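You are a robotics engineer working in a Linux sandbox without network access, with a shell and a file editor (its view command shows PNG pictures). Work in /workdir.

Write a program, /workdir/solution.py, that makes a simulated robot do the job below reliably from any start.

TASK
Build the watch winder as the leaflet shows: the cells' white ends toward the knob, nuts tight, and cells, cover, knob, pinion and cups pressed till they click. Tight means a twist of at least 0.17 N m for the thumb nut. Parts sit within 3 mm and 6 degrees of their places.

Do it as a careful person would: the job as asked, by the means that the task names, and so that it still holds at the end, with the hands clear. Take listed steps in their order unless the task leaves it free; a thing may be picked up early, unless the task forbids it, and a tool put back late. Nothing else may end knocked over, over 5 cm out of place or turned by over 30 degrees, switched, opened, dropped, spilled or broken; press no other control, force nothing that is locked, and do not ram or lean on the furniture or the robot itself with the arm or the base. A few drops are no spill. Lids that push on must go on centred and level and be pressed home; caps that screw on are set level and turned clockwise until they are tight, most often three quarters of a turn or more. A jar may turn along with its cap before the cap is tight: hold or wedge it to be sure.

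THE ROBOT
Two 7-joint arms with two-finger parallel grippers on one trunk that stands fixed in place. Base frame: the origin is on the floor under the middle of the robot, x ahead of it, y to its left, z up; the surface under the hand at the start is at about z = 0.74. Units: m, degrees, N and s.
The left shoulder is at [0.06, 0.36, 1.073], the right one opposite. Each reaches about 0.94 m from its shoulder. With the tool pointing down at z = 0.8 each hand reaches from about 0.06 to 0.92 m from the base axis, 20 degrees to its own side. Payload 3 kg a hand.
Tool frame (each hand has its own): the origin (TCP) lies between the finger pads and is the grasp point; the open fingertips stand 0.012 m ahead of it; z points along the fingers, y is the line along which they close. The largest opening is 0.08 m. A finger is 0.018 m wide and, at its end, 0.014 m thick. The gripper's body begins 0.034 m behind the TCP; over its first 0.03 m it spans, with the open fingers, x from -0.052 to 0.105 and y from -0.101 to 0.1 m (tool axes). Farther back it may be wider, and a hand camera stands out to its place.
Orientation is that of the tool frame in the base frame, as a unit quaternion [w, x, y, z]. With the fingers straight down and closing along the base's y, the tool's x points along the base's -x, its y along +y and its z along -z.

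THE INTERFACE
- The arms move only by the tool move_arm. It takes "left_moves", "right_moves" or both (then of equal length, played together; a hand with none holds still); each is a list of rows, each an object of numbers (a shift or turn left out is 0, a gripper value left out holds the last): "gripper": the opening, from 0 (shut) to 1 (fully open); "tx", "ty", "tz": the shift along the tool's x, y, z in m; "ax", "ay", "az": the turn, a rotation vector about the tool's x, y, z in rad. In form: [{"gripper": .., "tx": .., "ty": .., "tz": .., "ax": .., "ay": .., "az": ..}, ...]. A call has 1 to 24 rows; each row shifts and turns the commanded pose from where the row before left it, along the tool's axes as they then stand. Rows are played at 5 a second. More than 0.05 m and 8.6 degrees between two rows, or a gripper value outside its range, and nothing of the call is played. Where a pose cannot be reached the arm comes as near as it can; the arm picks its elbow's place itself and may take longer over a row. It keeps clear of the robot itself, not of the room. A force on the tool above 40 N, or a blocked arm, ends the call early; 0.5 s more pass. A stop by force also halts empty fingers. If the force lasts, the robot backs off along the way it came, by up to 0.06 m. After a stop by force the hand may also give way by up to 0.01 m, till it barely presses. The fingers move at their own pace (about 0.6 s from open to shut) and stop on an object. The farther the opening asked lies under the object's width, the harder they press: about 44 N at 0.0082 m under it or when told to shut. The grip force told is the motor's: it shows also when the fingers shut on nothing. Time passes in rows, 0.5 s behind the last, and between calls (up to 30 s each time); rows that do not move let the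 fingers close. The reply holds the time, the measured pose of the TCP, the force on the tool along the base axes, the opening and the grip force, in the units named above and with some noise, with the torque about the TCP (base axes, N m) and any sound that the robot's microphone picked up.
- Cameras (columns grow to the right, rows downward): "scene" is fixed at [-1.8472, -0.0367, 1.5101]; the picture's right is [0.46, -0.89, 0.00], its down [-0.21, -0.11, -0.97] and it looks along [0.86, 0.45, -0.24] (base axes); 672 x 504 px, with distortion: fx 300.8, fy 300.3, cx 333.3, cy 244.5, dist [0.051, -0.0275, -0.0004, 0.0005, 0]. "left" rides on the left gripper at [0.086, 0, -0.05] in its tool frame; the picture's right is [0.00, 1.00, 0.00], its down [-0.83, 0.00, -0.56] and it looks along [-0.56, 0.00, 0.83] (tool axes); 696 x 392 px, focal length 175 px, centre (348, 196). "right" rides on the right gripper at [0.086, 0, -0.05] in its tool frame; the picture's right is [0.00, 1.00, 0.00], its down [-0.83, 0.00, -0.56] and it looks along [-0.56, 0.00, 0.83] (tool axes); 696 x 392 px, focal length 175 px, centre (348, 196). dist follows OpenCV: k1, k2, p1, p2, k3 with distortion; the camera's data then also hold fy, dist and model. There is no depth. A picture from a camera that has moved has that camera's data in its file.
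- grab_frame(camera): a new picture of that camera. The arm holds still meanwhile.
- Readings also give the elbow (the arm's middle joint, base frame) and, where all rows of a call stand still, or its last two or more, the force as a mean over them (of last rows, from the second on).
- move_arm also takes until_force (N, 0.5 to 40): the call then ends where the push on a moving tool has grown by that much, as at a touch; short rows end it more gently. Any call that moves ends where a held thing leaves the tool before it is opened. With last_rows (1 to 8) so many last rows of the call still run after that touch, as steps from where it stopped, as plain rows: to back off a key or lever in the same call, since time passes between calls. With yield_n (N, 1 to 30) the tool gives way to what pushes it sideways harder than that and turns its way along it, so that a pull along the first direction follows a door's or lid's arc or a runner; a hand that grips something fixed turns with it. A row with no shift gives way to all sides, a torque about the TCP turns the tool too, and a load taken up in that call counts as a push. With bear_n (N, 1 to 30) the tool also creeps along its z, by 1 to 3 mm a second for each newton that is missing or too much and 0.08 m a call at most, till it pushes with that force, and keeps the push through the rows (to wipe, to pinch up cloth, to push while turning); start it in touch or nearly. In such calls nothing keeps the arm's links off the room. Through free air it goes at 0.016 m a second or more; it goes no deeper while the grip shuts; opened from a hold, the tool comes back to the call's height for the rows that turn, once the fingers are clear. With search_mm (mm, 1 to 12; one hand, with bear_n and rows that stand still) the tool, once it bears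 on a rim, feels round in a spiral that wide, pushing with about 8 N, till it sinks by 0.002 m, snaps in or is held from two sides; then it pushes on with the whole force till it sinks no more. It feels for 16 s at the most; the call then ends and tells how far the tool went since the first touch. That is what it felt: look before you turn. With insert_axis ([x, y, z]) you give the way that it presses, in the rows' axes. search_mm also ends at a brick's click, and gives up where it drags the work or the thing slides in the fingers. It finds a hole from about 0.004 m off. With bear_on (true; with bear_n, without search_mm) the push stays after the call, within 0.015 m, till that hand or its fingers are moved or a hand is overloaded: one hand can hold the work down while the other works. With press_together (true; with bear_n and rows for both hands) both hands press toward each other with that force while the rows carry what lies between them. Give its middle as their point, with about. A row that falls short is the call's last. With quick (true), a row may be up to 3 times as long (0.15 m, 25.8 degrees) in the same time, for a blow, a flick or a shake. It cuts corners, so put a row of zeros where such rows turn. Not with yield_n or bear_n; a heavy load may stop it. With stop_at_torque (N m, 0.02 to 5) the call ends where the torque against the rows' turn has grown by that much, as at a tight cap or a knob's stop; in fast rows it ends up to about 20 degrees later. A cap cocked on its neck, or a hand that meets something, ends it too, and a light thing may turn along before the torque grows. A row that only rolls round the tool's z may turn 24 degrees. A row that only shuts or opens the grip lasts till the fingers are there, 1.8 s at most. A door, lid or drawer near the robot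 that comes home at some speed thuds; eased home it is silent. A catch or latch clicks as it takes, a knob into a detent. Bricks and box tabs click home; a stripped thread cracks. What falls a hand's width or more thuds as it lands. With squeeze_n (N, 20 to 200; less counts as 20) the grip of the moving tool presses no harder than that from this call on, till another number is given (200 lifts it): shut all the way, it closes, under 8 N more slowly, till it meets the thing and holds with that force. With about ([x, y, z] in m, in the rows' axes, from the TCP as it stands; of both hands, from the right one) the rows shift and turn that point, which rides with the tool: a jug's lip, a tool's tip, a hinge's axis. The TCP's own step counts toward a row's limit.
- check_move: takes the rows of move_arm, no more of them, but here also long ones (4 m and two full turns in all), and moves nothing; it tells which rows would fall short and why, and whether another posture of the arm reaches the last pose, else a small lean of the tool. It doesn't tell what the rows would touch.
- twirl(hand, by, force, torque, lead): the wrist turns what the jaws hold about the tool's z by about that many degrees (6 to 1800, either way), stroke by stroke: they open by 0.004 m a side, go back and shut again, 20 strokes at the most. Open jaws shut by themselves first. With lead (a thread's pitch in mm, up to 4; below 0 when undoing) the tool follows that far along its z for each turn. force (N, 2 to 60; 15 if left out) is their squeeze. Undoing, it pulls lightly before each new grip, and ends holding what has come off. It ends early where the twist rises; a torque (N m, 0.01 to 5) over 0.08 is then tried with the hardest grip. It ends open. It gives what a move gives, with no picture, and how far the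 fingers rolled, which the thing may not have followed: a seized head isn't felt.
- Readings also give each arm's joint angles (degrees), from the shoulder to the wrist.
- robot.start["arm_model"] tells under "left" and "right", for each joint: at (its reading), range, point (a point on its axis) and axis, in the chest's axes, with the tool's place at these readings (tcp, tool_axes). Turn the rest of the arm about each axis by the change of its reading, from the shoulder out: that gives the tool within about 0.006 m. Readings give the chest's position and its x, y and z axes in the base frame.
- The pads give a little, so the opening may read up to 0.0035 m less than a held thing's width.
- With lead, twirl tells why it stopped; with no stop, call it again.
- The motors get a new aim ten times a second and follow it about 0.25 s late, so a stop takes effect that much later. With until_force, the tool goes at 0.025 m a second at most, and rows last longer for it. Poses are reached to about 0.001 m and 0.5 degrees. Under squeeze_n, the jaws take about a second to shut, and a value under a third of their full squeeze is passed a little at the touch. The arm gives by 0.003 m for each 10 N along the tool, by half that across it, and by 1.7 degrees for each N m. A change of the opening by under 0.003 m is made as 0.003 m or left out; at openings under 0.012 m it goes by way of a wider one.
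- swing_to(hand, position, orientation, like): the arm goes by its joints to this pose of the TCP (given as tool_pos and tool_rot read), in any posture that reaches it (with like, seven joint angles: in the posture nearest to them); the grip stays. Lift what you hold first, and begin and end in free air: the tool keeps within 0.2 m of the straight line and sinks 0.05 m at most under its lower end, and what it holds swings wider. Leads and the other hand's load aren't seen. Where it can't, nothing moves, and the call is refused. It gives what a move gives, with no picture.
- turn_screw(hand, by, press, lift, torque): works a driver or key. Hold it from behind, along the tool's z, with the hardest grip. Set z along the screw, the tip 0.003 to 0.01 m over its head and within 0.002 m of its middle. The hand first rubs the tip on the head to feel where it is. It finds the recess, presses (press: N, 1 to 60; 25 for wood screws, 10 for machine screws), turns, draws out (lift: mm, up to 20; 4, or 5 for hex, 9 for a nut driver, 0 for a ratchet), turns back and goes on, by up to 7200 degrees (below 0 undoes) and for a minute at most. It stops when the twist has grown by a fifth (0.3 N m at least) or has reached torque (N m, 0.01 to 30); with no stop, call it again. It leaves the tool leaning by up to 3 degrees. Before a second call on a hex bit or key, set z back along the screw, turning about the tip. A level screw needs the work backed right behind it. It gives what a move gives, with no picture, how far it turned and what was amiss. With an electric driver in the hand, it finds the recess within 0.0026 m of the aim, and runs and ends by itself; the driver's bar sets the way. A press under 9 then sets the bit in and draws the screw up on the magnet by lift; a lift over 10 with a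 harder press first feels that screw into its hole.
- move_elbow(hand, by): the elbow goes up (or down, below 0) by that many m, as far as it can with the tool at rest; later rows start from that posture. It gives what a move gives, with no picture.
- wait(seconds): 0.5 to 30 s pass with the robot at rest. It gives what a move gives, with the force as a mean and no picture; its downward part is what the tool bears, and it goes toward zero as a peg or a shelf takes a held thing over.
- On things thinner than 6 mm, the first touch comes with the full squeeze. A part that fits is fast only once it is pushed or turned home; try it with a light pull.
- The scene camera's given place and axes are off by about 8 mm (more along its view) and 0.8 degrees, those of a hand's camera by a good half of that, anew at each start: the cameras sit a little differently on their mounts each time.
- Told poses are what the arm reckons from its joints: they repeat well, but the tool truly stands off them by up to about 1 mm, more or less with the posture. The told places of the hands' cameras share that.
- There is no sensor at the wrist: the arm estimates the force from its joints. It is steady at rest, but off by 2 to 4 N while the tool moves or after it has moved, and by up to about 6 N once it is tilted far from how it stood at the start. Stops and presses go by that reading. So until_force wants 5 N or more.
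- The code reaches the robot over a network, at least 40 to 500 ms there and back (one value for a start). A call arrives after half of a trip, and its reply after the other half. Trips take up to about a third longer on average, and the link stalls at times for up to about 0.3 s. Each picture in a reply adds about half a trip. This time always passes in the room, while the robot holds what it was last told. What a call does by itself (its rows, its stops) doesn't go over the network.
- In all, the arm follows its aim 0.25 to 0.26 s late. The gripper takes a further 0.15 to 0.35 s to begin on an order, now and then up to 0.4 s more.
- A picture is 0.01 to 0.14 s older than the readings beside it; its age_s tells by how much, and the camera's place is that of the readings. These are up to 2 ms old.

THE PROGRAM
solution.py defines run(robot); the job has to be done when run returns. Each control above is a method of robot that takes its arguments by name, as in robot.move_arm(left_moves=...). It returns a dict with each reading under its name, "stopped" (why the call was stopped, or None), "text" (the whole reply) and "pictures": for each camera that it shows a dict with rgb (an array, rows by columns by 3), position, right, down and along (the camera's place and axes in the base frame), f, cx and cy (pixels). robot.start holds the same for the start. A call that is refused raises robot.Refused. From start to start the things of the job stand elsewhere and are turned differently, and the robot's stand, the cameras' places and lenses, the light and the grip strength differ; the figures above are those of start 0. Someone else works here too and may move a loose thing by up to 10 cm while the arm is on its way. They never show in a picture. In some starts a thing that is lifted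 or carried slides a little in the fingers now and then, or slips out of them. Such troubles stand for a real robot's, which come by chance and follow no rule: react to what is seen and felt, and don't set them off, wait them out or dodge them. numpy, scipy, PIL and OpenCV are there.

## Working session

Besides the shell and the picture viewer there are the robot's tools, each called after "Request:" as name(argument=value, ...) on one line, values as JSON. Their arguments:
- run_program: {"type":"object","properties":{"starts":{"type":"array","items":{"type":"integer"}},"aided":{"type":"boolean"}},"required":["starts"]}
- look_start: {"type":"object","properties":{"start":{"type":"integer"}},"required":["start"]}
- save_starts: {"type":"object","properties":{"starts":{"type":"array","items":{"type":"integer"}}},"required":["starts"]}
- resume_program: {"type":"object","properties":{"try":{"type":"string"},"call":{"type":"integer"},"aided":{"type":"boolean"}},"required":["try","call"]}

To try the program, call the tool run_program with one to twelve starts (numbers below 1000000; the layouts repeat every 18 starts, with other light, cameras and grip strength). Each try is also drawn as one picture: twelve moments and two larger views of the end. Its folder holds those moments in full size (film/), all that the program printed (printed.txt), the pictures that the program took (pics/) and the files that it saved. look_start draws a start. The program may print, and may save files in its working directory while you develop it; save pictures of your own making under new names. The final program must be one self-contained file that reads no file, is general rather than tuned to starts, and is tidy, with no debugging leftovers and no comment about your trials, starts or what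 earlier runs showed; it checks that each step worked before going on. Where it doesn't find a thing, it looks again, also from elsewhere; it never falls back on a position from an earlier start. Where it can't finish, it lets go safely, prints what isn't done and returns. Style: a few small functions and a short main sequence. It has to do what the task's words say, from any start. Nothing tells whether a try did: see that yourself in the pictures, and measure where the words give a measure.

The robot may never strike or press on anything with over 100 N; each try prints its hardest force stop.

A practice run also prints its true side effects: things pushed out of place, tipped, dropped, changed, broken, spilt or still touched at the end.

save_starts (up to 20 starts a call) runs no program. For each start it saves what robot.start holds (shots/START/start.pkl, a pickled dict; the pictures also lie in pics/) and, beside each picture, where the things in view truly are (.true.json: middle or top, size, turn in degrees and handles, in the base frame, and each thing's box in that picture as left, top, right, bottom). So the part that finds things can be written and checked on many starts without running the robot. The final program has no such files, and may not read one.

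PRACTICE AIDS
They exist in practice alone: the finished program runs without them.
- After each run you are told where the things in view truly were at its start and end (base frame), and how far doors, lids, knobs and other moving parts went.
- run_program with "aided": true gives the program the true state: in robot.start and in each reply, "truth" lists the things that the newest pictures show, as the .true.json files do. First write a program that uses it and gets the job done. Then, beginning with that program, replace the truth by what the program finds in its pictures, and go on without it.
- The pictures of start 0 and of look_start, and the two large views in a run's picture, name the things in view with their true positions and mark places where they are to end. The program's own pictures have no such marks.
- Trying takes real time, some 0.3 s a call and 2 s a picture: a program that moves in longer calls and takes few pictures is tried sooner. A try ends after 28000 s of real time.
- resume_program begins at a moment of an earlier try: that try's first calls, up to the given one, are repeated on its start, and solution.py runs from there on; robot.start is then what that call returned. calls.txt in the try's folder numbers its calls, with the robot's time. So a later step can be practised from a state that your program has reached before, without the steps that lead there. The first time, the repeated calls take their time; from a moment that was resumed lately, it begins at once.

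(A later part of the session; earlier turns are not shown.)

```bash
cd /workdir; grep -v '^    #' runs/024_start5/log.txt | cut -c1-200
```

```text
 stock [647.  -89.2 740.    0.    0.  -87.5] 3 of 19 cover[532. 301.] cup[ 745. -294.] cup[ 520. -416.]
 mount left [-3.8  3.2 -2.7  0.1 -0.3  0.4]
  !take_stock: the base is not to be seen
 stock [646.6 -78.7 740.    0.    0.  -87.5] 3 of 19 cover[533. 296.] cup[ 744. -298.] cup[ 521. -414.]
 mount right [ 3.5  2.2 -7.4  0.1  0.2  0.1]
 stock [646.9 -77.4 740.    0.    0.  -87.5] 19 of 19 bridge[491. -32.] cover[533. 296.] cup[ 521. -411.] cup[ 743. -292.] large gear[563. 419.] large gear[851. 324.] gold watch[ 755. -516.] silver wa
FIT 0 cell call 86 clock 162 real 206
 approach cell left [769.2  74.9 740.    0.    0.  -44.6] lean 0 strain [0.15 0.9  0.  ]
  there True [768.5  74.5 740.    0.    0.  -45.5] agree 0.95 true [0.  0.7 0. ] h 14 dyaw 1 tilt 0
  base moved 0.5 [647.3 -77.8 -87.7] agree 1.00 true [-0.8 -0.2  0. ] h 70 dyaw -0 tilt 0
  hold agree 0.82 [ 1.5  0.1 -1.8] [0.5 1.1 0.2] true [ 0.   0.6 -0.4] h 14 dyaw -0 tilt 1
  base moved 1.2 [647.5 -79.  -87.5] agree 0.81 true [-2.  -0.4  0. ] h 70 dyaw -1 tilt 0
  feel() h 5.4 off [0.2 1.3] click False
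  bear(28, 16) h -0.4 off [-0.2  1.1] click True
  SEATED cell click True agree 0.71 [-0.9  0.   0.7  0.1 -1.2  0.1] true [-1.6  0.3  0. ] h 14 dyaw 0 tilt 0
FIT 1 cell call 116 clock 222 real 293
 approach cell right [ 806.1 -148.9  740.     0.     0.    48. ] lean 10 strain [0.54 0.88 0.  ]
  there True [ 805.8 -149.4  740.     0.     0.    47.5] agree 0.85 true [ 1.1 -0.6  0. ] h 14 dyaw -0 tilt 0
  !fit: the fingers met something at the cell
FIT 1 cell call 125 clock 240 real 312
 stock [646.9 -77.4 740.    0.    0.  -87.6] 17 of 18 cover[533. 295.] cup[ 522. -411.] cup[ 745. -293.] large gear[562. 420.] large gear[853. 324.] gold watch[ 756. -515.] silver watch[ 785. -408.] c
 approach cell right [ 809.5 -150.9  740.     0.     0.    47.1] lean 10 strain [0.12 0.85 0.  ]
  there True [ 808.6 -149.8  740.     0.     0.    47.6] agree 0.92 true [-0.6  0.4 -1. ] h 16 dyaw -1 tilt 11
 set_down cell [ 780. -160.  740.    0.    0.  120.]
  feel() h 0.2 off [ 0.9 -0.1] click False
 approach cell right [ 780. -160.  740.    0.    0.  120.] lean 0 strain [0.79 0.83 0.  ]
  there True [ 781.1 -160.9  740.     0.     0.   120.1] agree 0.87 true [ 1.3  0.5 -1. ] h 16 dyaw -0 tilt 11
  base moved 0.3 [647.1 -77.4 -87.4] agree 0.96 true [-0.4 -0.1  0. ] h 70 dyaw -1 tilt 0
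  hold agree 0.77 [ 1.7  0.  -1.7] [-0.1  1.3 -0.3] true [ 1.1  0.2 -2. ] h 17 dyaw 1 tilt 11
  base moved 1.7 [647.9 -75.8 -88. ] agree 0.69 true [ 1.2 -0.9  0. ] h 70 dyaw 0 tilt 0
  feel() h 6.3 off [ 0.  -0.7] click False
  bear(28, 16) h -0.2 off [-0.4 -0.5] click True
  SEATED cell click True agree 0.80 [ 0.  -0.5  0.3  0.2  0.7 -1.1] true [ 1.8 -1.  -1. ] h 16 dyaw 0 tilt 11
FIT 2 knob call 208 clock 380 real 520
 approach knob right [ 806.2 -214.   740.     0.     0.     0. ] lean 0 strain [0.07 0.89 0.  ]
  there True [ 805.3 -212.8  740.     0.     0.     0. ] agree 0.46 true [-0.3 -0.2  0. ] h 16 dyaw 0 tilt 0
  base moved 1.2 [647.2 -76.9 -87.5] agree 0.93 true [ 0.1 -0.2  0. ] h 70 dyaw -0 tilt 0
  hold agree 0.76 [-0.8  0.4 -0.3] [-0.5  0.5 -0. ] true [ 0.   0.5 -0. ] h 16 dyaw 0 tilt 0
  base moved 0.4 [647.2 -77.2 -87.5] agree 0.85 true [-0.2 -0.2  0. ] h 70 dyaw -1 tilt 0
  feel() h 1.1 off [ 0.3 -0.2] click False
  bear(28, 16) h -4.5 off [-0.3  0.7] click True
  SEATED knob click True agree 0.70 [-0.9  1.3  0.7  0.1  0.   0. ] true [-0.8  0.7  0. ] h 16 dyaw 0 tilt 0
FIT 3 cover call 233 clock 417 real 591
 approach cover left [532.7 295.5 740.    0.    0.   68.3] lean 0 strain [0.39 0.27 0.  ]
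  there True [532.5 294.3 740.    0.    0.   68.2] agree 0.99 true [0.5 0.7 0. ] h 21 dyaw -0 tilt 0
  base moved 0.6 [646.9 -77.8 -88. ] agree 1.00 true [0.2 0.1 0. ] h 70 dyaw 0 tilt 0
  hold agree 0.93 [0.1 0.2 0.8] [-0.3  0.2  0. ] true [ 0.8  0.2 -1. ] h 22 dyaw 0 tilt 0
  base moved 0.0 [646.9 -77.8 -88.1] agree 1.00 true [0.2 0.1 0. ] h 70 dyaw 0 tilt 0
  feel() h 13.9 off [0.4 0.3] click False
  bear(28, 16) h 12.9 off [ 1.7 -0.4] click False
  feel() h 1.6 off [0.2 0.3] click False
  bear(30, 20) h 0.5 off [ 1.2 -1.1] click True
  SEATED cover click True agree 0.81 [-0.9  0.1 -0.3 -0.1 -0.3  0.1] true [ 0.  -0.1  0. ] h 21 dyaw 0 tilt 0
FIT 4 motor call 268 clock 474 real 690
 approach motor left [639.2 247.8 740.    0.    0.   71.5] lean 0 strain [0.35 0.18 0.  ]
  there True [637.4 246.3 740.    0.    0.   70.2] agree 0.98 true [1.8 0.1 0. ] h 38 dyaw 1 tilt 0
  base moved 0.1 [646.8 -77.8 -88. ] agree 0.97 true [0.2 0.2 0. ] h 70 dyaw 0 tilt 0
  hold agree 0.96 [-0.1  0.  -0.1] [-0.3  1.   0. ] true [1.7 0.7 0.3] h 38 dyaw 0 tilt 0
  base moved 0.7 [647.  -78.4 -88. ] agree 1.00 true [-0.4 -0.   0. ] h 70 dyaw 0 tilt 0
  feel() h 0.2 off [-0.1 -0.5] click False
  SEATED motor click False agree 1.00 [ 0.3 -0.1  0.9  0.2  0.4  0. ] true [ 0.7 -0.   0. ] h 38 dyaw 0 tilt 0
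FIT 5 pinion call 293 clock 510 real 744
 approach pinion right [775.8 -67.1 740.    0.    0.    0. ] lean 0 strain [0.05 0.94 0.  ]
  there True [775.6 -67.3 740.    0.    0.    0. ] agree 0.83 true [-0.6 -0.7  0. ] h 14 dyaw 0 tilt 0
  base moved 0.5 [646.6 -78.2 -87.9] agree 0.93 true [-0.2  0.4  0. ] h 70 dyaw -0 tilt 0
  hold agree 0.74 [-1.4  0.4  0.7] [0.4 0.3 0. ] true [-0.6  0.8 -1.3] h 14 dyaw 0 tilt 1
  base moved 0.3 [646.9 -78.2 -87.7] agree 0.86 true [-0.2  0.2  0. ] h 70 dyaw -0 tilt 0
  feel() h 10.2 off [0.4 0.3] click False
  bear(8, 6){'search_mm': 3} h 1.1 off [-0.8 -0.9] click False
  bear(28, 16) h -0.5 off [-0.1  0.1] click True
  SEATED pinion click True agree 0.85 [-0.3  0.2  0.9 -0.2 -0.2  0. ] true [0.4 0.3 0. ] h 14 dyaw 0 tilt 0
FIT 6 small gear call 325 clock 566 real 844
 approach small gear left [694.1 334.9 740.    0.    0.    0. ] lean 0 strain [0.01 0.37 0.  ]
  there True [694.  334.5 740.    0.    0.    0. ] agree 0.94 true [-0.   0.5  0. ] h 13 dyaw 0 tilt 0
  base moved 0.6 [646.3 -78.4 -88.2] agree 0.99 true [-0.4 -0.2  0. ] h 70 dyaw 0 tilt 0
  hold agree 0.87 [ 0.3 -0.8  0.3] [ 0.4  0.8 -0. ] true [-1.3  0.7 -0.7] h 13 dyaw 0 tilt 0
  base moved 1.5 [646.6 -79.8 -88.2] agree 0.85 true [-1.8 -0.5  0. ] h 70 dyaw 0 tilt 0
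  feel() h 9.5 off [0.1 0.3] click False
  bear(8, 6){'search_mm': 3} h 0.3 off [-0.3  0.2] click False
  SEATED small gear click False agree 0.86 [-0.2  0.1  1.2 -0.4 -0.4  0. ] true [-0.5  0.4  0. ] h 13 dyaw 0 tilt 0
FIT 7 small gear call 356 clock 613 real 910
 approach small gear left [776.9 327.6 740.    0.    0.    0. ] lean 0 strain [0.02 0.71 0.  ]
  there True [776.6 328.  740.    0.    0.    0. ] agree 0.92 true [-0.6  1.   0. ] h 13 dyaw 0 tilt 0
  base moved 1.8 [646.3 -78.  -88.1] agree 0.99 true [-0.  -0.3  0. ] h 70 dyaw 0 tilt 0
  hold agree 0.81 [ 1.9  0.1 -0.7] [-0.5  0.8 -0. ] true [-1.1  0.7 -0.1] h 13 dyaw 0 tilt 0
  base moved 0.7 [646.2 -78.7 -88.1] agree 1.00 true [-0.7 -0.2  0. ] h 70 dyaw 0 tilt 0
  feel() h -0.3 off [-0.  0.] click False
  SEATED small gear click False agree 0.74 [-0.5  0.6  1.1 -0.1 -0.1 -0. ] true [-0.1  0.6  0. ] h 13 dyaw 0 tilt 0
FIT 8 large gear call 385 clock 652 real 974
 approach large gear left [562.6 419.5 740.    0.    0.    0. ] lean 0 strain [0.04 0.16 0.  ]
  there True [563.3 419.4 740.    0.    0.    0. ] agree 0.87 true [-1.3  0.6  0. ] h 32 dyaw 0 tilt 0
  base moved 0.6 [646.7 -78.9 -88.1] agree 0.99 true [-0.9 -0.7  0. ] h 70 dyaw 0 tilt 0
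  hold agree 0.55 [0.1 0.2 0.1] [-0.1  1.1  0. ] true [-0.   0.8 -0.9] h 33 dyaw 0 tilt 0
  base moved 0.4 [646.3 -78.9 -88.2] agree 0.97 true [-0.9 -0.3  0. ] h 70 dyaw 0 tilt 0
  feel() h 21.1 off [-0.2  0.4] click False
  bear(8, 6){'search_mm': 3} h -0.1 off [-0.5  1. ] click False
  SEATED large gear click False agree 0.70 [ 0.4 -0.2 -0.2  0.3 -0.1 -0. ] true [-0.8  0.9  0. ] h 32 dyaw 0 tilt 0
FIT 9 large gear call 415 clock 695 real 1045
 approach large gear left [853.2 323.9 740.    0.    0.    0. ] lean 10 strain [0.61 0.93 0.  ]
  there True [851.9 323.5 740.    0.    0.    0. ] agree 0.82 true [0.1 1.5 0. ] h 32 dyaw 0 tilt 0
 set_down large gear [810. 320. 740.   0.   0.   0.]
  feel() h -0.0 off [0.1 0.3] click False
 approach large gear left [810. 320. 740.   0.   0.   0.] lean 0 strain [0.02 0.84 0.  ]
  there True [811.8 321.  740.    0.    0.    0. ] agree 0.88 true [-0.8  1.   0. ] h 32 dyaw 0 tilt 0
  base moved 0.4 [646.4 -78.5 -88.1] agree 0.98 true [-0.5 -0.4  0. ] h 70 dyaw 0 tilt 0
  hold agree 0.59 [ 0.2 -0.4 -0.3] [-0.   0.8 -0. ] true [-1.7  0.7 -0.3] h 32 dyaw 0 tilt 0
  base moved 0.3 [646.1 -78.5 -88.1] agree 0.91 true [-0.6 -0.1  0. ] h 70 dyaw 0 tilt 0
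  feel() h 0.0 off [ 0.1 -0.6] click False
  SEATED large gear click False agree 0.65 [ 0.1  0.1  0.9 -0.   0.5  0. ] true [-0.1  1.1  0. ] h 32 dyaw 0 tilt 0
FIT 10 spacer call 466 clock 765 real 1156
 approach spacer right [482.3 121.3 740.    0.    0.    0. ] lean 0 strain [0.02 0.39 0.47]
  there True [482.6 122.1 740.    0.    0.    0. ] agree 0.80 true [-0.6 -1.1  0. ] h 29 dyaw 0 tilt 0
  base moved 0.8 [646.  -77.8 -87.9] agree 0.97 true [0.2 0.  0. ] h 70 dyaw -0 tilt 0
  hold agree 0.88 [-0.2  0.7 -1.3] [-0.2 -1.2  0. ] true [-0.6 -0.7  0.4] h 29 dyaw 0 tilt 0
  base moved 0.5 [645.5 -78.  -87.7] agree 0.97 true [-0.   0.5  0. ] h 70 dyaw -0 tilt 0
  feel() h -0.1 off [ 0.7 -0.4] click False
  SEATED spacer click False agree 0.90 [ 0.4 -0.2  1.   1.5 -0.3 -0. ] true [ 0.4 -0.9  0. ] h 29 dyaw 0 tilt 0
FIT 11 spacer call 493 clock 810 real 1240
 approach spacer left [712.5 188.  740.    0.    0.    0. ] lean 0 strain [0.   0.53 0.  ]
  there True [712.5 188.1 740.    0.    0.    0. ] agree 0.78 true [-0.5  0.9  0. ] h 29 dyaw 0 tilt 0
  base moved 1.0 [646.3 -78.7 -88.1] agree 0.95 true [-0.7 -0.3  0. ] h 70 dyaw 0 tilt 0
  hold agree 0.78 [ 0.9 -0.  -0.9] [ 1.  -0.5 -0. ] true [-0.6  0.8 -0.1] h 29 dyaw 0 tilt 0
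  base moved 0.2 [646.1 -78.9 -88.1] agree 0.95 true [-0.9 -0.1  0. ] h 70 dyaw 0 tilt 0
  feel() h -0.2 off [ 0.4 -0.5] click False
  SEATED spacer click False agree 0.90 [-0.5 -0.   1.2 -1.2 -1.   0. ] true [-1.3  0.7  0. ] h 29 dyaw 0 tilt 0
FIT 12 bridge call 524 clock 855 real 1306
 stock [645.6 -78.7 740.    0.    0.  -88. ] 7 of 7 bridge[485. -32.] cup[ 744. -292.] cup[ 520. -410.] gold watch[ 755. -515.] silver watch[ 785. -408.] thumb nut[ 547. -290.] thumb nut[ 635. -308.]
 approach bridge left [484.6 -32.2 754.    0.    0.   89.5] lean 0 strain [0.02 0.13 0.12]
  there False [491.7 -32.2 754.    0.    0.   89.4] agree 0.96 true [ 0.2 -0.3  0. ] h 6 dyaw 1 tilt 0
 approach bridge left [491.7 -32.2 754.    0.    0.   89.4] lean 0 strain [0.02 0.15 0.12]
  there True [491.6 -32.4 754.    0.    0.   89.3] agree 0.89 true [ 0.4 -0.4  0. ] h 6 dyaw 1 tilt 0
  base moved 0.5 [646.1 -78.7 -88.1] agree 0.93 true [-0.7 -0.1  0. ] h 70 dyaw 0 tilt 0
  hold agree 0.81 [-0.1 -0.1 -0.2] [ 0.9 -0.   0.3] true [ 0.3  0.2 -0.8] h 7 dyaw 0 tilt 0
  base moved 0.5 [646.5 -78.4 -88.1] agree 1.00 true [-0.5 -0.5  0. ] h 70 dyaw 0 tilt 0
  feel() h -0.1 off [ 0.2 -0.2] click False
  SEATED bridge click False agree 0.81 [-0.4 -0.4  0.  -0.  -0.   0. ] true [-0.2 -0.5  0. ] h 6 dyaw 0 tilt 0
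FIT 13 thumb nut call 589 clock 956 real 1460
 approach thumb nut right [ 635.  -307.6  740.     0.     0.     0. ] lean 0 strain [0.03 0.14 0.  ]
  there True [ 634.6 -307.8  740.     0.     0.     0. ] agree 0.85 true [0.4 0.8 0. ] h 13 dyaw 0 tilt 0
  base moved 0.6 [646.1 -78.8 -87.9] agree 0.89 true [-0.8 -0.   0. ] h 70 dyaw -0 tilt 0
  hold agree 0.91 [-1.6 -0.3  0.6] [ 0.8 -0.7  0. ] true [1.  0.2 0.1] h 13 dyaw 0 tilt 0
  base moved 0.3 [646.  -79.1 -87.9] agree 0.86 true [-1.1  0.1  0. ] h 70 dyaw -0 tilt 0
  feel() h 6.0 off [-0.1 -0.3] click False
  SEATED thumb nut click False agree 0.69 [-0.   0.2 -0.5 -0.5 -0.5  0. ] true [-0.2  0.6  0. ] h 13 dyaw 0 tilt 0
FIT 14 thumb nut call 700 clock 1155 real 1900
 approach thumb nut right [ 546.5 -290.9  740.     0.     0.     0. ] lean 0 strain [0.05 0.21 0.  ]
  there True [ 546.6 -291.   740.     0.     0.     0. ] agree 0.87 true [0.4 1.  0. ] h 13 dyaw 0 tilt 0
  base moved 0.8 [646.2 -79.8 -88. ] agree 0.99 true [-1.9 -0.2  0. ] h 70 dyaw -0 tilt 0
  hold agree 0.92 [-1.1  0.3  0.6] [ 0.1 -0.5 -0. ] true [0.4 1.3 0.3] h 13 dyaw 0 tilt 0
  base moved 0.4 [646.2 -80.3 -88. ] agree 0.94 true [-2.3 -0.1  0. ] h 70 dyaw -0 tilt 0
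  feel() h 7.8 off [0.3 0.1] click False
  SEATED thumb nut click False agree 0.92 [ 0.4  0.7 -0.9 -0.8  0.2 -0. ] true [0.2 1.8 0. ] h 13 dyaw 0 tilt 0
FIT 15 cup call 806 clock 1340 real 2319
 approach cup right [ 520.4 -410.9  740.     0.     0.     0. ] lean 0 strain [0.04 0.33 0.  ]
  there True [ 520.  -410.7  740.     0.     0.     0. ] agree 0.64 true [1.  0.7 0. ] h 27 dyaw 0 tilt 0
  base moved 1.3 [645.7 -79.  -87.6] agree 0.60 true [-0.   0.3  0. ] h 70 dyaw -0 tilt 0
  hold agree 0.64 [-1.   0.3  0.6] [ 0.1 -0.3  0. ] true [ -67.4 -163.9  -80.5] h 27 dyaw 0 tilt 0
  base moved 0.8 [645.6 -79.9 -88. ] agree 0.65 true [-0.8  0.4  0. ] h 70 dyaw -0 tilt 0
  feel() h 1.5 off [-0.4  0.2] click False
  bear(28, 16) h -0.0 off [0.4 0.3] click True
  SEATED cup click True agree 0.66 [-0.2 -0.   0.   1.2 -0.1  0. ] true [ -66.3 -164.9  -59. ] h 27 dyaw 0 tilt 0
FIT 16 cup call 836 clock 1382 real 2407
 approach cup right [ 743.4 -291.6  740.     0.     0.     0. ] lean 0 strain [0.04 0.58 0.  ]
  there True [ 742.5 -292.7  740.     0.     0.     0. ] agree 0.64 true [0.5 0.7 0. ] h 27 dyaw 0 tilt 0
  base moved 0.7 [646.  -80.5 -87.9] agree 0.94 true [-1.5  0.1  0. ] h 70 dyaw -0 tilt 0
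  hold agree 0.68 [-1.2  0.6  1.1] [-0.1 -0.9  0. ] true [ 0.7  1.5 -0. ] h 27 dyaw 0 tilt 0
  base moved 0.7 [645.7 -81.1 -88.1] agree 0.94 true [-2.1  0.4  0. ] h 70 dyaw 0 tilt 0
  feel() h 1.1 off [-0.1  0.8] click False
  bear(28, 16) h -0.2 off [0.7 1.2] click True
  SEATED cup click True agree 0.71 [ 1.3  0.8 -0.9  0.  -0.3 -0. ] true [1.9 1.7 0. ] h 27 dyaw 0 tilt 0
FIT 17 gold watch call 862 clock 1419 real 2492
 approach gold watch right [ 754.9 -514.7  740.     0.     0.     0. ] lean 0 strain [0.38 0.68 0.  ]
  there False [ 754.1 -514.8  740.     0.     0.   -32.1] agree 0.56 true [0.9 0.3 0. ] h 37 dyaw 0 tilt 0
 approach gold watch right [ 754.1 -514.8  740.     0.     0.   -32.1] lean 0 strain [0.37 0.67 0.  ]
  there False [ 754.1 -515.   740.     0.     0.     0. ] agree 0.48 true [0.9 0.  0. ] h 37 dyaw -32 tilt 0
 approach gold watch right [ 754.1 -515.   740.     0.     0.     0. ] lean 0 strain [0.38 0.68 0.  ]
  there False [ 753.7 -515.   740.     0.     0.   -32.2] agree 0.55 true [1.1 0.7 0. ] h 37 dyaw 0 tilt 0
 approach gold watch right [ 753.7 -515.   740.     0.     0.   -32.2] lean 0 strain [0.36 0.67 0.  ]
  there False [ 754.1 -514.7  740.     0.     0.     0. ] agree 0.51 true [ 0.9 -0.3  0. ] h 37 dyaw -32 tilt 0
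 approach gold watch right [ 754.1 -514.7  740.     0.     0.     0. ] lean 0 strain [0.38 0.68 0.  ]
  there False [ 754.1 -514.9  740.     0.     0.   -32.8] agree 0.50 true [0.8 0.4 0. ] h 37 dyaw 1 tilt 0
 approach gold watch right [ 754.1 -514.9  740.     0.     0.   -32.8] lean 0 strain [0.36 0.68 0.  ]
  there True [ 754.  -514.8  740.     0.     0.   -32.9] agree 0.50 true [1.  0.3 0. ] h 37 dyaw 1 tilt 0
  base moved 1.7 [645.8 -79.5 -88.1] agree 0.81 true [-0.5  0.2  0. ] h 70 dyaw 0 tilt 0
  hold agree 0.63 [ 0.8  0.2 -0.5] [-1.3  0.6  0. ] true [-0.2 -0.2  0.2] h 37 dyaw 1 tilt 0
  base moved 0.4 [646.2 -79.3 -88.3] agree 0.80 true [-0.3 -0.2  0. ] h 70 dyaw 0 tilt 0
  feel() h -0.4 off [0.5 0.8] click False
  SEATED gold watch click False agree 0.62 [ 0.5 -0.8 -0.8 -1.  -0.8  1.2] true [-0.8 -1.7  0. ] h 37 dyaw 1 tilt 0
FIT 18 silver watch call 921 clock 1490 real 2600
 approach silver watch right [ 783.9 -409.6  740.     0.     0.     0. ] lean 0 strain [0.42 0.73 0.  ]
  there False [ 785.2 -408.3  740.     0.     0.   -35.2] agree 0.52 true [-0.3  0.1  0. ] h 37 dyaw 0 tilt 0
 approach silver watch right [ 785.2 -408.3  740.     0.     0.   -35.2] lean 0 strain [0.29 0.74 0.  ]
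  there True [ 783.8 -408.2  740.     0.     0.   -35.1] agree 0.56 true [0.8 0.9 0. ] h 37 dyaw 0 tilt 0
  base moved 0.8 [645.5 -79.6 -87.7] agree 0.93 true [-0.5  0.6  0. ] h 70 dyaw -0 tilt 0
  hold agree 0.60 [ 0.1 -0.   0.1] [ 1.4  0.6 -0. ] true [-0.6 -0.5  0.1] h 37 dyaw -0 tilt 1
  base moved 0.2 [645.6 -79.7 -87.7] agree 0.96 true [-0.7  0.5  0. ] h 70 dyaw -0 tilt 0
  feel() h 0.1 off [0.1 0.3] click False
  SEATED silver watch click False agree 0.52 [ 0.4 -0.3  0.5  0.7 -1.3 -0.9] true [-0.9 -0.6  0. ] h 37 dyaw -0 tilt 0
```

```bash
cd /workdir; for s in 1 2; do grep -v '^    #' runs/024_start$s/log.txt | cut -c1-190 | grep -v stock | head -80; echo; done
```

```text
 mount left [-2.  -4.7  5.5  0.4  0.1  0.1]
 mount right [ 3.9  2.3  2.2 -0.   0.1 -0.1]
FIT 0 cell call 86 clock 162 real 214
 approach cell left [539.5 327.3 740.    0.    0.  -11.3] lean 0 strain [0.25 0.25 0.  ]
  there True [540.  327.1 740.    0.    0.  -10.9] agree 0.93 true [ 0.1 -0.1  0. ] h 14 dyaw -0 tilt 0
  base moved 1.1 [656.9 -23.8 -97.8] agree 1.00 true [ 0.3 -0.8  0. ] h 70 dyaw -0 tilt 0
  hold agree 0.76 [ 1.1 -0.1 -1.6] [0.4 0.7 0.3] true [ 0.8 -0.1 -0.6] h 15 dyaw -0 tilt 3
  base moved 0.9 [656.8 -24.7 -97.6] agree 0.89 true [-0.5 -0.9  0. ] h 70 dyaw -0 tilt 0
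  feel() h 5.2 off [0.3 1. ] click False
  bear(28, 16) h -0.8 off [0.4 1. ] click True
  SEATED cell click True agree 0.76 [-0.5 -0.5  0.4  0.2 -1.3  0.3] true [-0.3 -0.4  0. ] h 15 dyaw -0 tilt 3
FIT 1 cell call 116 clock 218 real 295
 approach cell left [678.5 382.9 740.    0.    0.    9.6] lean 0 strain [0.35 0.31 0.  ]
  there True [678.8 382.7 740.    0.    0.    9.4] agree 0.85 true [ 0.1 -0.7  0. ] h 14 dyaw 1 tilt 0
  base moved 0.9 [656.7 -23.8 -97.8] agree 1.00 true [ 1.3 -0.5  0. ] h 70 dyaw -0 tilt 0
  hold agree 0.76 [ 2.3 -0.3 -0.7] [ 1.1  1.2 -0.1] true [ 1.5 -0.7 -1.7] h 14 dyaw 0 tilt 0
  base moved 0.4 [657.1 -23.7 -97.6] agree 0.77 true [ 1.4 -0.9  0. ] h 70 dyaw -0 tilt 0
  feel() h 5.0 off [-0.1  0.3] click False
  bear(28, 16) h -0.4 off [0.3 0. ] click True
  SEATED cell click True agree 0.68 [-0.6 -0.3  0.9  0.1 -0.9 -0. ] true [ 1.1 -0.1  0. ] h 14 dyaw -0 tilt 0
FIT 2 knob call 146 clock 259 real 365
 approach knob right [ 786.1 -170.4  740.     0.     0.     0. ] lean 0 strain [0.   0.84 0.  ]
  there True [ 786.2 -170.4  740.     0.     0.     0. ] agree 0.76 no truth
  base moved 1.2 [656.  -24.2 -97.8] agree 0.94 true [0.8 0.2 0. ] h 70 dyaw -0 tilt 0
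  hold agree 0.84 [-1.3  0.1  0.2] [-0.2  1.4 -0. ] no truth
  base moved 0.7 [656.2 -24.8 -97.8] agree 0.71 true [ 0.2 -0.1  0. ] h 70 dyaw -0 tilt 0
  feel() h 8.9 off [ 0.4 -0.1] click False
  bear(8, 6){'search_mm': 3} h 1.0 off [-0.4 -0.1] click False
  bear(28, 16) h -5.0 off [-0.2  1.3] click False
  SEATED knob click True agree 0.77 [ 0.1  0.6 -0.5 -0.5 -0.3 -0. ] no truth
FIT 3 cover call 178 clock 305 real 444
 approach cover left [705.9 220.6 740.    0.    0.  106.7] lean 0 strain [0.11 0.47 0.  ]
  there False [761.5 211.6 740.    0.    0.  105.3] agree 0.61 true [-10.6   1.4   0. ] h 21 dyaw -0 tilt 0
 approach cover left [761.5 211.6 740.    0.    0.  105.3] lean 0 strain [0.12 0.71 0.  ]
  there True [764.  210.4 740.    0.    0.  105.4] agree 0.63 true [-10.6   0.8   0. ] h 21 dyaw -0 tilt 0
  base moved 1.6 [657.1 -23.5 -97.7] agree 1.00 true [ 1.6 -0.9  0. ] h 70 dyaw -0 tilt 0
  hold agree 0.57 [-1.1 -0.3  0.7] [ 0.2  0.7 -0.1] true [-11.5   0.1  -0.6] h 21 dyaw -0 tilt 0
  base moved 0.1 [657.2 -23.5 -97.6] agree 1.00 true [ 1.6 -1.   0. ] h 70 dyaw -0 tilt 0
  feel() h 16.6 off [ 0.4 -0.3] click False
  bear(8, 6){'search_mm': 3} h 9.4 off [-0.9 -3.3] click False
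  bear(28, 16) h 6.5 off [-0.2 -3.9] click False
  feel() h 8.9 off [-0.  -0.4] click False
  bear(30, 20) h 7.7 off [ 0.3 -0.5] click False
  !fit: the cover does not click
FIT 3 cover call 221 clock 374 real 570
  !fit: the cover is not to be seen
FIT 3 cover call 256 clock 430 real 654
  !fit: the cover is not to be seen
FIT 3 cover call 290 clock 493 real 744
  !fit: the cover is not to be seen
FIT 3 cover call 320 clock 554 real 831
  !fit: the cover is not to be seen

 mount left [-0.9 -0.8  6.7 -0.5 -0.2 -0. ]
 mount right [-2.7  2.3  6.6  0.2  0.1  0.4]
FIT 0 cell call 56 clock 89 real 133
 approach cell left [662.  290.  740.    0.    0.   34.7] lean 0 strain [0.57 0.26 0.  ]
  there True [662.3 290.9 740.    0.    0.   34.8] agree 0.78 true [-0.2  0.3  0. ] h 14 dyaw -1 tilt 0
  base moved 0.4 [612.3 -42.3 -84.5] agree 1.00 true [-0.3 -0.3  0. ] h 70 dyaw 0 tilt 0
  hold agree 0.60 [ 2.  -0.1 -1.6] [-0.7  1.6  0.5] true [-0.3 -0.1 -0.9] h 15 dyaw -0 tilt 1
  base moved 0.8 [612.9 -42.9 -84.2] agree 1.00 true [-1.  -0.8  0. ] h 70 dyaw 0 tilt 0
  feel() h 4.9 off [-0.3  1. ] click False
  bear(28, 16) h -0.6 off [-0.3  0.3] click True
  SEATED cell click True agree 0.60 [-0.4 -0.8  0.5  0.6 -1.3 -0.2] true [-0.6  0.   0. ] h 14 dyaw 0 tilt 1
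FIT 1 cell call 82 clock 138 real 198
 approach cell right [436.1  65.6 740.    0.    0.   -0.5] lean 10 strain [0.06 0.21 0.25]
  there True [435.8  67.  740.    0.    0.    0.2] agree 0.97 true [ 0.2 -0.   0. ] h 14 dyaw -0 tilt 0
  !fit: the fingers met something at the cell
FIT 1 cell call 91 clock 152 real 216
 approach cell left [435.5  67.6 740.    0.    0.    0.2] lean 0 strain [0.14 0.27 0.  ]
  there True [435.3  67.5 740.    0.    0.    0.1] agree 0.89 true [ 0.7  0.5 -1. ] h 16 dyaw -0 tilt 11
  !fit: the fingers met something at the cell
FIT 1 cell call 130 clock 215 real 305
 approach cell left [434.9  64.6 740.    0.    0.   11. ] lean 0 strain [0.07 0.26 0.  ]
  there True [435.2  64.7 740.    0.    0.   11.3] agree 0.90 true [-0.2  0.3 -1. ] h 16 dyaw -0 tilt 11
  !fit: the fingers met something at the cell
FIT 1 cell call 172 clock 278 real 399
 approach cell left [431.6 103.3 740.    0.    0.   19.3] lean 0 strain [0.65 0.37 0.  ]
  there True [432.2 104.5 740.    0.    0.   19.3] agree 0.81 true [-0.3 -0.4 -2. ] h 18 dyaw -0 tilt 72
  base moved 0.9 [612.4 -42.1 -84.5] agree 1.00 true [-0.2 -0.3  0. ] h 70 dyaw 1 tilt 0
  hold agree 0.48 [ 2.3 -0.1 -1.3] [-0.2  1.1  0.5] true [-0.2 -0.2 -2.6] h 18 dyaw -0 tilt 73
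  base moved 0.7 [613.  -41.7 -84.4] agree 0.90 true [ 0.2 -1.   0. ] h 70 dyaw 0 tilt 0
  feel() h 6.8 off [ 0.1 -0.7] click False
  bear(28, 16) h -0.3 off [ 0.1 -0.9] click True
  SEATED cell click True agree 0.73 [-0.1 -0.9  0.6  0.2 -0.9  0. ] true [ 0.4 -0.4 -2. ] h 18 dyaw 0 tilt 74
FIT 2 knob call 236 clock 367 real 536
 approach knob right [ 766.4 -352.9  740.     0.     0.     0. ] lean 0 strain [0.   0.66 0.  ]
  there True [ 766.1 -352.8  740.     0.     0.     0. ] agree 0.56 no truth
  base moved 0.8 [612.2 -41.7 -84.5] agree 0.84 true [ 0.3 -0.2  0. ] h 70 dyaw -0 tilt 0
  hold agree 0.74 [-1.7  0.   0.3] [0.  1.3 0. ] no truth
  base moved 0.7 [612.5 -42.3 -84.5] agree 0.81 true [-0.4 -0.5  0. ] h 70 dyaw -0 tilt 0
  feel() h 9.3 off [-0.1  0. ] click False
  bear(8, 6){'search_mm': 3} h 1.3 off [-0.2 -0.9] click False
  bear(28, 16) h 0.0 off [ 0.  -1.1] click True
  SEATED knob click True agree 0.80 [ 0.1  0.4 -0.4 -0.7 -0.1 -0. ] no truth
FIT 3 cover call 266 clock 405 real 612
 approach cover left [744.7 233.6 740.    0.    0.   84. ] lean 0 strain [0.27 0.62 0.  ]
  there True [744.8 233.6 740.    0.    0.   84. ] agree 0.76 true [ 0.4 -0.2  0. ] h 21 dyaw 0 tilt 0
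  base moved 0.5 [612.  -42.4 -84.7] agree 0.99 true [-0.4  0.   0. ] h 70 dyaw -0 tilt 0
  hold agree 0.73 [-0.1  0.6  0.4] [-0.6  0.9 -0. ] true [-0.6  0.5 -1.1] h 22 dyaw -0 tilt 1
  base moved 1.0 [612.9 -42.3 -84.4] agree 0.99 true [-0.4 -0.9  0. ] h 70 dyaw -1 tilt 0
  feel() h 13.8 off [0.3 0. ] click False
  bear(28, 16) h 13.7 off [ 0.8 -0.4] click False
  feel() h 8.7 off [ 0.5 -0.1] click False
  bear(30, 20) h 8.1 off [ 0.5 -0.5] click False
  !fit: the cover does not click
FIT 3 cover call 296 clock 447 real 685
  !fit: the cover is not to be seen
FIT 3 cover call 327 clock 492 real 750
  !fit: the cover is not to be seen
FIT 3 cover call 361 clock 542 real 826
  !fit: the cover is not to be seen
FIT 3 cover call 395 clock 594 real 901
  !fit: the cover is not to be seen
```

```bash
cd /workdir; grep -B8 -A1 'met something' runs/024_start5/log.txt runs/024_start2/log.txt -h | cut -c1-260 | grep -v look | head -40; echo; grep -v '^    #' runs/024_start16/log.txt | cut -c1-170 | grep -v -E 'base moved 0|approach' | sed -n 1,200p
```

```text
    #119 233.1 r 18 [ 805.6 -148.5  885.9] yaw 138.0 lean 9.8 j [-4, 57, 34, 67, -42, 63, -102] F [0, 2, 0] w 47.0 g 0.1 
    #121 234.6 r 1 [ 805.6 -151.   889.9] yaw 137.7 lean 10.3 j [-5, 56, 34, 69, -42, 61, -102] F [1, 2, -1] w 47.0 g 0.1 
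    #122 236.0 r 3 [ 806.3 -150.2  810.8] yaw 137.7 lean 9.8 j [-2, 63, 31, 66, -44, 56, -100] F [0, 2, 1] w 47.0 g 0.1 
  there True [ 805.8 -149.4  740.     0.     0.    47.5] agree 0.85 true [ 1.1 -0.6  0. ] h 14 dyaw -0 tilt 0
    #124 237.9 r 1 [ 805.6 -149.5  772.3] yaw 137.7 lean 9.9 j [-1, 67, 30, 64, -45, 54, -100] F [2, 1, -1] w 47.0 g 0.0 
    #125 239.5 r 4{'until_force': 8} [ 806.5 -150.   766.6] yaw 137.7 lean 10.0 j [-1, 68, 29, 63, -45, 54, -100] F [1, 0, 0] w 47.0 g 0.0 stopped in row 4 (right hand): TOUCH
  !fit: the fingers met something at the cell
FIT 1 cell call 125 clock 240 real 312
--
    #85 147.4 r 17 [434.7  65.5 888.1] yaw 89.7 lean 10.6 j [7, 30, 46, 115, -34, 57, -17] F [0, 0, 1] w 47.1 g 0.2 stops so far: 1, the hardest at 40 N
    #87 148.3 r 1 [436.3  66.7 891. ] yaw 90.6 lean 9.5 j [7, 30, 46, 116, -34, 56, -18] F [0, 1, -2] w 47.1 g 0.1 stops so far: 1, the hardest at 40 N
    #88 149.5 r 3 [436.1  67.5 809.3] yaw 90.6 lean 9.8 j [11, 39, 40, 114, -42, 50, -13] F [0, 1, 1] w 47.1 g 0.1 stops so far: 1, the hardest at 40 N
  there True [435.8  67.  740.    0.    0.    0.2] agree 0.97 true [ 0.2 -0.   0. ] h 14 dyaw -0 tilt 0
    #90 150.5 r 1 [436.6  66.9 772.6] yaw 90.5 lean 10.3 j [14, 44, 37, 112, -45, 48, -11] F [-1, 1, 0] w 47.1 g 0.1 stops so far: 1, the hardest at 40 N
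    #91 151.8 r 4{'until_force': 8} [436.2  67.7 766.5] yaw 90.2 lean 9.8 j [14, 44, 36, 112, -45, 47, -10] F [1, 1, 2] w 47.1 g 0.0 stops so far: 1, the hardest at 40 N | stopped in row 4 (right hand): TOUCH
  !fit: the fingers met something at the cell
FIT 1 cell call 91 clock 152 real 216
--
    #124 210.2 l 14 [436.8  65.5 889.1] yaw -104.5 lean 0.6 j [-12, 10, 48, 142, -14, 33, -56] F [-1, 0, 0] w 48.8 g 0.0 stops so far: 1, the hardest at 40 N
    #126 211.1 l 1 [435.4  67.7 889.9] yaw -105.0 lean 0.2 j [-12, 9, 49, 142, -12, 33, -58] F [0, 0, 0] w 48.8 g 0.1 stops so far: 1, the hardest at 40 N
    #127 212.4 l 3 [434.6  67.4 807.6] yaw -105.0 lean 0.3 j [-2, 23, 35, 140, -33, 24, -44] F [0, 2, 1] w 48.8 g 0.1 stops so far: 1, the hardest at 40 N
  there True [435.3  67.5 740.    0.    0.    0.1] agree 0.89 true [ 0.7  0.5 -1. ] h 16 dyaw -0 tilt 11
    #129 213.4 l 1 [435.3  67.6 772.4] yaw -105.0 lean 0.3 j [3, 29, 29, 138, -39, 21, -39] F [0, 0, 1] w 48.8 g 0.0 stops so far: 1, the hardest at 40 N
    #130 214.7 l 4{'until_force': 8} [435.6  67.9 765.5] yaw -105.0 lean 0.3 j [5, 30, 27, 137, -41, 20, -38] F [0, 1, 1] w 48.8 g 0.1 stops so far: 1, the hardest at 40 N | stopped in row 3 (left hand): TOUCH
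  !fit: the fingers met something at the cell
FIT 1 cell call 130 clock 215 real 305
--
    #166 273.3 l 14 [434.3  66.1 888.6] yaw -94.3 lean 0.7 j [-40, 30, 76, 139, -45, 44, -24] F [-1, 1, 1] w 48.8 g 0.0 stops so far: 1, the hardest at 40 N
    #168 274.2 l 1 [435.   65.  889.5] yaw -93.6 lean 0.1 j [-41, 30, 76, 139, -45, 43, -24] F [-2, 2, 1] w 48.8 g 0.0 stops so far: 1, the hardest at 40 N
    #169 275.4 l 3 [433.4  63.6 808.4] yaw -94.2 lean 0.0 j [-24, 36, 56, 137, -58, 36, -16] F [-2, 0, 0] w 48.8 g 0.1 stops so far: 1, the hardest at 40 N
  there True [435.2  64.7 740.    0.    0.   11.3] agree 0.90 true [-0.2  0.3 -1. ] h 16 dyaw -0 tilt 11
    #171 276.4 l 1 [435.3  64.4 771.9] yaw -93.6 lean 0.0 j [-20, 41, 50, 134, -64, 34, -12] F [-2, 1, 2] w 48.8 g 0.0 stops so far: 1, the hardest at 40 N
    #172 278.2 l 4{'until_force': 8} [435.9  65.1 755.7] yaw -93.6 lean 0.2 j [-18, 43, 47, 133, -67, 33, -10] F [-2, 2, 0] w 49.9 g 16.3 stops so far: 1, the hardest at 40 N | stopped in row 4 (left hand): TOUCH
  !fit: the fingers met something at the cell
FIT 1 cell call 172 clock 278 real 399

 stock [ 508.4 -116.1  740.     0.     0.    91. ] 3 of 19 bridge[373. -53.] cover[511. 289.] cup[ 436. -443.]
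 mount left [-1.1 -2.5 -4.5  0.3 -0.2 -0.3]
 stock [ 508.4 -116.1  740.     0.     0.    91. ] 3 of 19 bridge[373. -53.] cover[505. 286.] cup[ 436. -443.]
 mount right [ 0.3  0.1  2.6 -0.2  0.4 -0.3]
 stock [ 509.8 -114.5  740.     0.     0.    91.5] 18 of 19 bridge[374. -53.] cover[505. 286.] cup[ 440. -439.] large gear[625. 239.] large gear[631. 353.] gold watch[ 58
 drag [ 509.8 -114.5  740.     0.     0.    91.5] [ 509.8 -134.5  740.     0.     0.    81.5]
  base moved 1.6 [ 509.5 -113.    91.5] agree 0.89 true [-2.  -0.5  0. ] h 70 dyaw 0 tilt 0
  feel(0,) h 10.3 off [-0.1  1.1] click False
  bear(8, 6){'search_mm': 3} h -3.4 off [-0.3 -2.2] click False
  base moved 2.0 [ 509.8 -132.5   81.9] agree 0.85 true [-0.4 -0.3  0. ] h 70 dyaw 0 tilt 0
FIT 0 cell call 77 clock 136 real 203
  there True [462.3 166.3 740.    0.    0.   34.4] agree 0.93 true [-0.4 -0.1  0. ] h 14 dyaw -0 tilt 0
  hold agree 0.80 [ 2.1  0.2 -1.7] [-1.   1.2  0.2] true [-0.2  0.3 -0.1] h 14 dyaw 0 tilt 0
  base moved 1.1 [ 509.8 -131.6   82.1] agree 0.75 true [-1.4 -0.3  0. ] h 70 dyaw -0 tilt 0
  feel() h 5.6 off [ 0.4 -0.6] click False
  bear(28, 16) h -0.8 off [ 0.7 -0.2] click True
  SEATED cell click True agree 0.81 [-0.6 -0.2  0.2  0.1 -1.5 -0.6] true [-1.8 -0.8  0. ] h 14 dyaw -0 tilt 0
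FIT 1 cell call 100 clock 163 real 251
  there True [473.4 385.5 740.    0.    0.  -31.9] agree 0.96 true [0.3 0.7 0. ] h 14 dyaw -0 tilt 0
 set_down cell [465. 395. 740.   0.   0.   0.]
  feel() h -0.0 off [-0.5  0.2] click False
  there True [464.5 393.  740.    0.    0.   -0.4] agree 0.89 true [ 0.5  1.  -2. ] h 18 dyaw 0 tilt 17
  hold agree 0.87 [ 1.5 -0.1 -1.1] [-0.3  0.8  0.2] true [ 0.8  0.6 -2.2] h 18 dyaw -1 tilt 16
  base moved 1.0 [ 510.3 -132.9   81.6] agree 0.83 true [-0.1  0.3  0. ] h 70 dyaw 0 tilt 0
  feel() h 5.5 off [ 0.3 -0.5] click False
  bear(28, 16) h -0.7 off [ 0.3 -0.4] click True
  SEATED cell click True agree 0.91 [ 0.9 -0.5  2.1  0.1  1.6 -0.1] true [ 0.2 -0.4 -2. ] h 18 dyaw 0 tilt 14
FIT 2 knob call 153 clock 228 real 352
  there True [ 685.4 -361.1  740.     0.     0.     0. ] agree 0.56 true [0.6 0.1 0. ] h 16 dyaw 0 tilt 0
  hold agree 0.83 [-1.4  0.1  0.4] [-0.3  1.1  0. ] no truth
  feel() h 9.6 off [0.3 0.3] click False
  bear(8, 6){'search_mm': 3} h 1.6 off [ 0.4 -0.5] click False
  bear(28, 16) h -3.7 off [-0.1  0.4] click True
  SEATED knob click True agree 0.90 [ 0.1  0.9 -0.  -1.   1.3 -0. ] no truth
FIT 3 cover call 185 clock 267 real 424
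  there True [506.  285.5 740.    0.    0.   82.3] agree 0.98 true [0.5 0.  0. ] h 21 dyaw 1 tilt 0
  hold agree 0.85 [ 0.2 -0.5  0.1] [0.8 0.2 0.1] true [0.2 0.4 0.6] h 21 dyaw 0 tilt 0
  feel() h 1.7 off [ 1.1 -1.1] click False
  bear(28, 16) h -1.9 off [ 0.9 -1.3] click True
  SEATED cover click True agree 0.73 [-0.8 -0.8  0.2  0.2  0.5 -0.3] true [-0.3 -1.3  0. ] h 21 dyaw 0 tilt 0
FIT 4 motor call 216 clock 306 real 494
  there True [608.3 137.  740.    0.    0.  157.4] agree 0.86 true [0.3 0.1 0. ] h 38 dyaw 1 tilt 0
  base moved 1.1 [ 510.1 -132.7   82. ] agree 0.99 true [-0.3  0.1  0. ] h 70 dyaw -0 tilt 0
  hold agree 0.80 [-0.1  0.3 -0.3] [-2.   0.5  0.7] true [ 0.1  0.5 -0.4] h 38 dyaw 0 tilt 1
  feel() h 0.1 off [ 0.2 -1.1] click False
  SEATED motor click False agree 1.00 [-0.2 -0.2  0.8 -0.   0.  -0.3] true [-0.4 -0.1  0. ] h 38 dyaw 0 tilt 0
FIT 5 pinion call 245 clock 335 real 545
  there True [406.1 387.4 740.    0.    0.    0. ] agree 0.88 true [-0.1 -0.4  0. ] h 14 dyaw 0 tilt 0
  hold agree 0.70 [-0.   0.4 -0.4] [-1.6  0.3  0. ] true [ 0.1 -0.2 -0.2] h 14 dyaw 0 tilt 0
  feel() h 1.3 off [0.  0.4] click False
  bear(28, 16) h -1.1 off [ 0.8 -0.9] click True
  SEATED pinion click True agree 0.73 [ 0.1  0.4  0.7 -0.5  0.5 -0. ] true [ 0.8 -0.7  0. ] h 14 dyaw 0 tilt 0
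FIT 6 small gear call 268 clock 367 real 606
  there True [330.9 106.4 740.    0.    0.    0. ] agree 0.88 true [ 0.1 -0.4  0. ] h 13 dyaw 0 tilt 0
  hold agree 0.71 [-0.   0.1  0.4] [-0.   1.3  0. ] true [ 0.  -0.5 -0.6] h 13 dyaw 0 tilt 0
  feel() h -0.0 off [ 0.3 -0.2] click False
  SEATED small gear click False agree 0.89 [ 0.3  0.1  0.3 -0.7  0.4 -0. ] true [0.4 0.5 0. ] h 13 dyaw 0 tilt 0
FIT 7 small gear call 297 clock 395 real 659
  there True [329.3 205.6 740.    0.    0.    0. ] agree 0.88 true [-0.3  0.4  0. ] h 13 dyaw 0 tilt 0
  hold agree 0.68 [ 0.1 -0.1  0.2] [0.7 0.9 0. ] true [-0.4  0.2 -0.1] h 13 dyaw 0 tilt 0
  feel() h 0.0 off [ 0.1 -0.6] click False
  SEATED small gear click False agree 0.84 [ 0.  -0.   0.9 -0.4 -0.5 -0. ] true [ 0.7 -0.8  0. ] h 13 dyaw 0 tilt 0
FIT 8 large gear call 326 clock 424 real 705
  there True [631.3 353.4 740.    0.    0.    0. ] agree 0.88 true [-0.3 -0.4  0. ] h 32 dyaw 0 tilt 0
  hold agree 0.53 [ 0.5  0.3 -0.2] [-0.5  0.2 -0. ] true [ 0.5 -0.6 -0.8] h 33 dyaw 0 tilt 1
  feel() h 0.4 off [ 0.2 -0.5] click False
  SEATED large gear click False agree 0.69 [ 0.2 -0.5  0.3 -0.1  0.2 -0. ] true [ 0.5 -0.7  0. ] h 32 dyaw 0 tilt 0
FIT 9 large gear call 354 clock 455 real 760
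  there True [625.3 239.2 740.    0.    0.    0. ] agree 0.90 true [-0.3 -0.2  0. ] h 32 dyaw 0 tilt 0
  hold agree 0.54 [ 0.2 -0.2  0. ] [0.5 0.3 0. ] true [ 0.8  0.  -0. ] h 32 dyaw 0 tilt 0
  feel() h 0.0 off [ 0.3 -0.4] click False
  SEATED large gear click False agree 0.67 [ 0.4 -0.6 -0.1  0.4  0.5  0. ] true [ 0.7 -1.   0. ] h 32 dyaw 0 tilt 0
FIT 10 spacer call 383 clock 486 real 818
  there True [492.2 479.2 740.    0.    0.    0. ] agree 0.60 true [0.8 0.8 0. ] h 29 dyaw 0 tilt 0
  hold agree 0.68 [-0.7 -0.1  0.3] [-0.1 -0.2 -0. ] true [-0.  -0.3 -0.2] h 29 dyaw 0 tilt 0
  feel() h -0.0 off [ 0.4 -0.1] click False
  SEATED spacer click False agree 0.90 [ 0.2  0.2  0.6 -0.6 -1.2  0. ] true [0.2 0.6 0. ] h 29 dyaw 0 tilt 0
FIT 11 spacer call 413 clock 523 real 886
  there True [335.3 277.5 740.    0.    0.    0. ] agree 0.63 true [-0.3  0.5  0. ] h 29 dyaw 0 tilt 0
 set_down spacer [390. 320. 740.   0.   0.   0.]
  feel() h -0.3 off [0.2 0.1] click False
  there True [389.9 320.9 740.    0.    0.    0. ] agree 0.62 true [ 0.1 -0.9  0. ] h 29 dyaw 0 tilt 0
  hold agree 0.85 [-0.5  0.1 -0.1] [-0.7 -0.6  0. ] true [0.5 0.1 0.4] h 29 dyaw 0 tilt 0
  feel() h -0.5 off [-0.  -0.3] click False
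  SEATED spacer click False agree 0.75 [-0.5 -0.4 -0.2 -0.4 -0.4  0. ] true [ 0.3 -0.1  0. ] h 29 dyaw 0 tilt 0
FIT 12 bridge call 463 clock 581 real 985
  there True [373.9 -53.4 754.    0.    0.  105.9] agree 0.81 true [ 0.3 -0.2  0. ] h 6 dyaw 0 tilt 0
  hold agree 0.87 [0.6 0.3 0.5] [-1.3  0.3  0.4] true [-0.1 -0.7 -0.6] h 6 dyaw -0 tilt 0
  feel() h 4.6 off [-0.1 -0.1] click False
  bear(28, 16) h -2.9 off [ 0.3 -1. ] click False
  SEATED bridge click False agree 0.85 [-0.3 -0.1 -0.1 -0.5  0.1 -0.1] true [-0.8 -0.9  0. ] h 6 dyaw 0 tilt 0
FIT 13 thumb nut call 493 clock 612 real 1057
  there True [ 529.7 -417.3  740.     0.     0.     0. ] agree 0.93 true [ 0.3 -0.7  0. ] h 13 dyaw 0 tilt 0
  hold agree 0.97 [-0.3  0.   0.1] [-0.1  0.6  0. ] true [-0.6 -0.3 -0.1] h 13 dyaw 0 tilt 0
  feel() h 6.0 off [-0.8  0.3] click False
  SEATED thumb nut click False agree 0.89 [ 0.3  0.5 -0.1 -0.3  0.2 -0. ] true [ 0.5 -0.3  0. ] h 13 dyaw 0 tilt 0
FIT 14 thumb nut call 601 clock 778 real 1476
  there True [ 334.1 -233.4  740.     0.     0.     0. ] agree 0.94 true [-0.1 -0.6  0. ] h 13 dyaw 0 tilt 0
  hold agree 0.94 [-0.9  0.1 -0.2] [-0.2 -0.3  0. ] true [-0.  -0.2  0.2] h 13 dyaw 0 tilt 0
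  feel() h 5.5 off [ 0.1 -0.3] click False
  SEATED thumb nut click False agree 0.81 [-0.  -0.3  0.2 -0.2 -0.8  0. ] true [0.4 0.1 0. ] h 13 dyaw 0 tilt 0
FIT 15 cup call 711 clock 943 real 1909
  there True [ 439.8 -438.5  740.     0.     0.     0. ] agree 0.82 true [ 0.2 -0.5  0. ] h 27 dyaw 0 tilt 0
  hold agree 0.68 [ 0.1 -0.1  0.2] [-0.1 -0.2 -0. ] true [-0.5 -0.5 -0.4] h 27 dyaw 0 tilt 0
  feel() h 1.3 off [ 0.1 -0. ] click False
  bear(28, 16) h 0.2 off [0.3 0.4] click True
  SEATED cup click True agree 0.90 [ 0.3  0.  -0.3 -0.1  0.1 -0. ] true [ 0.3 -0.   0. ] h 27 dyaw 0 tilt 0
FIT 16 cup call 741 clock 977 real 1983
```

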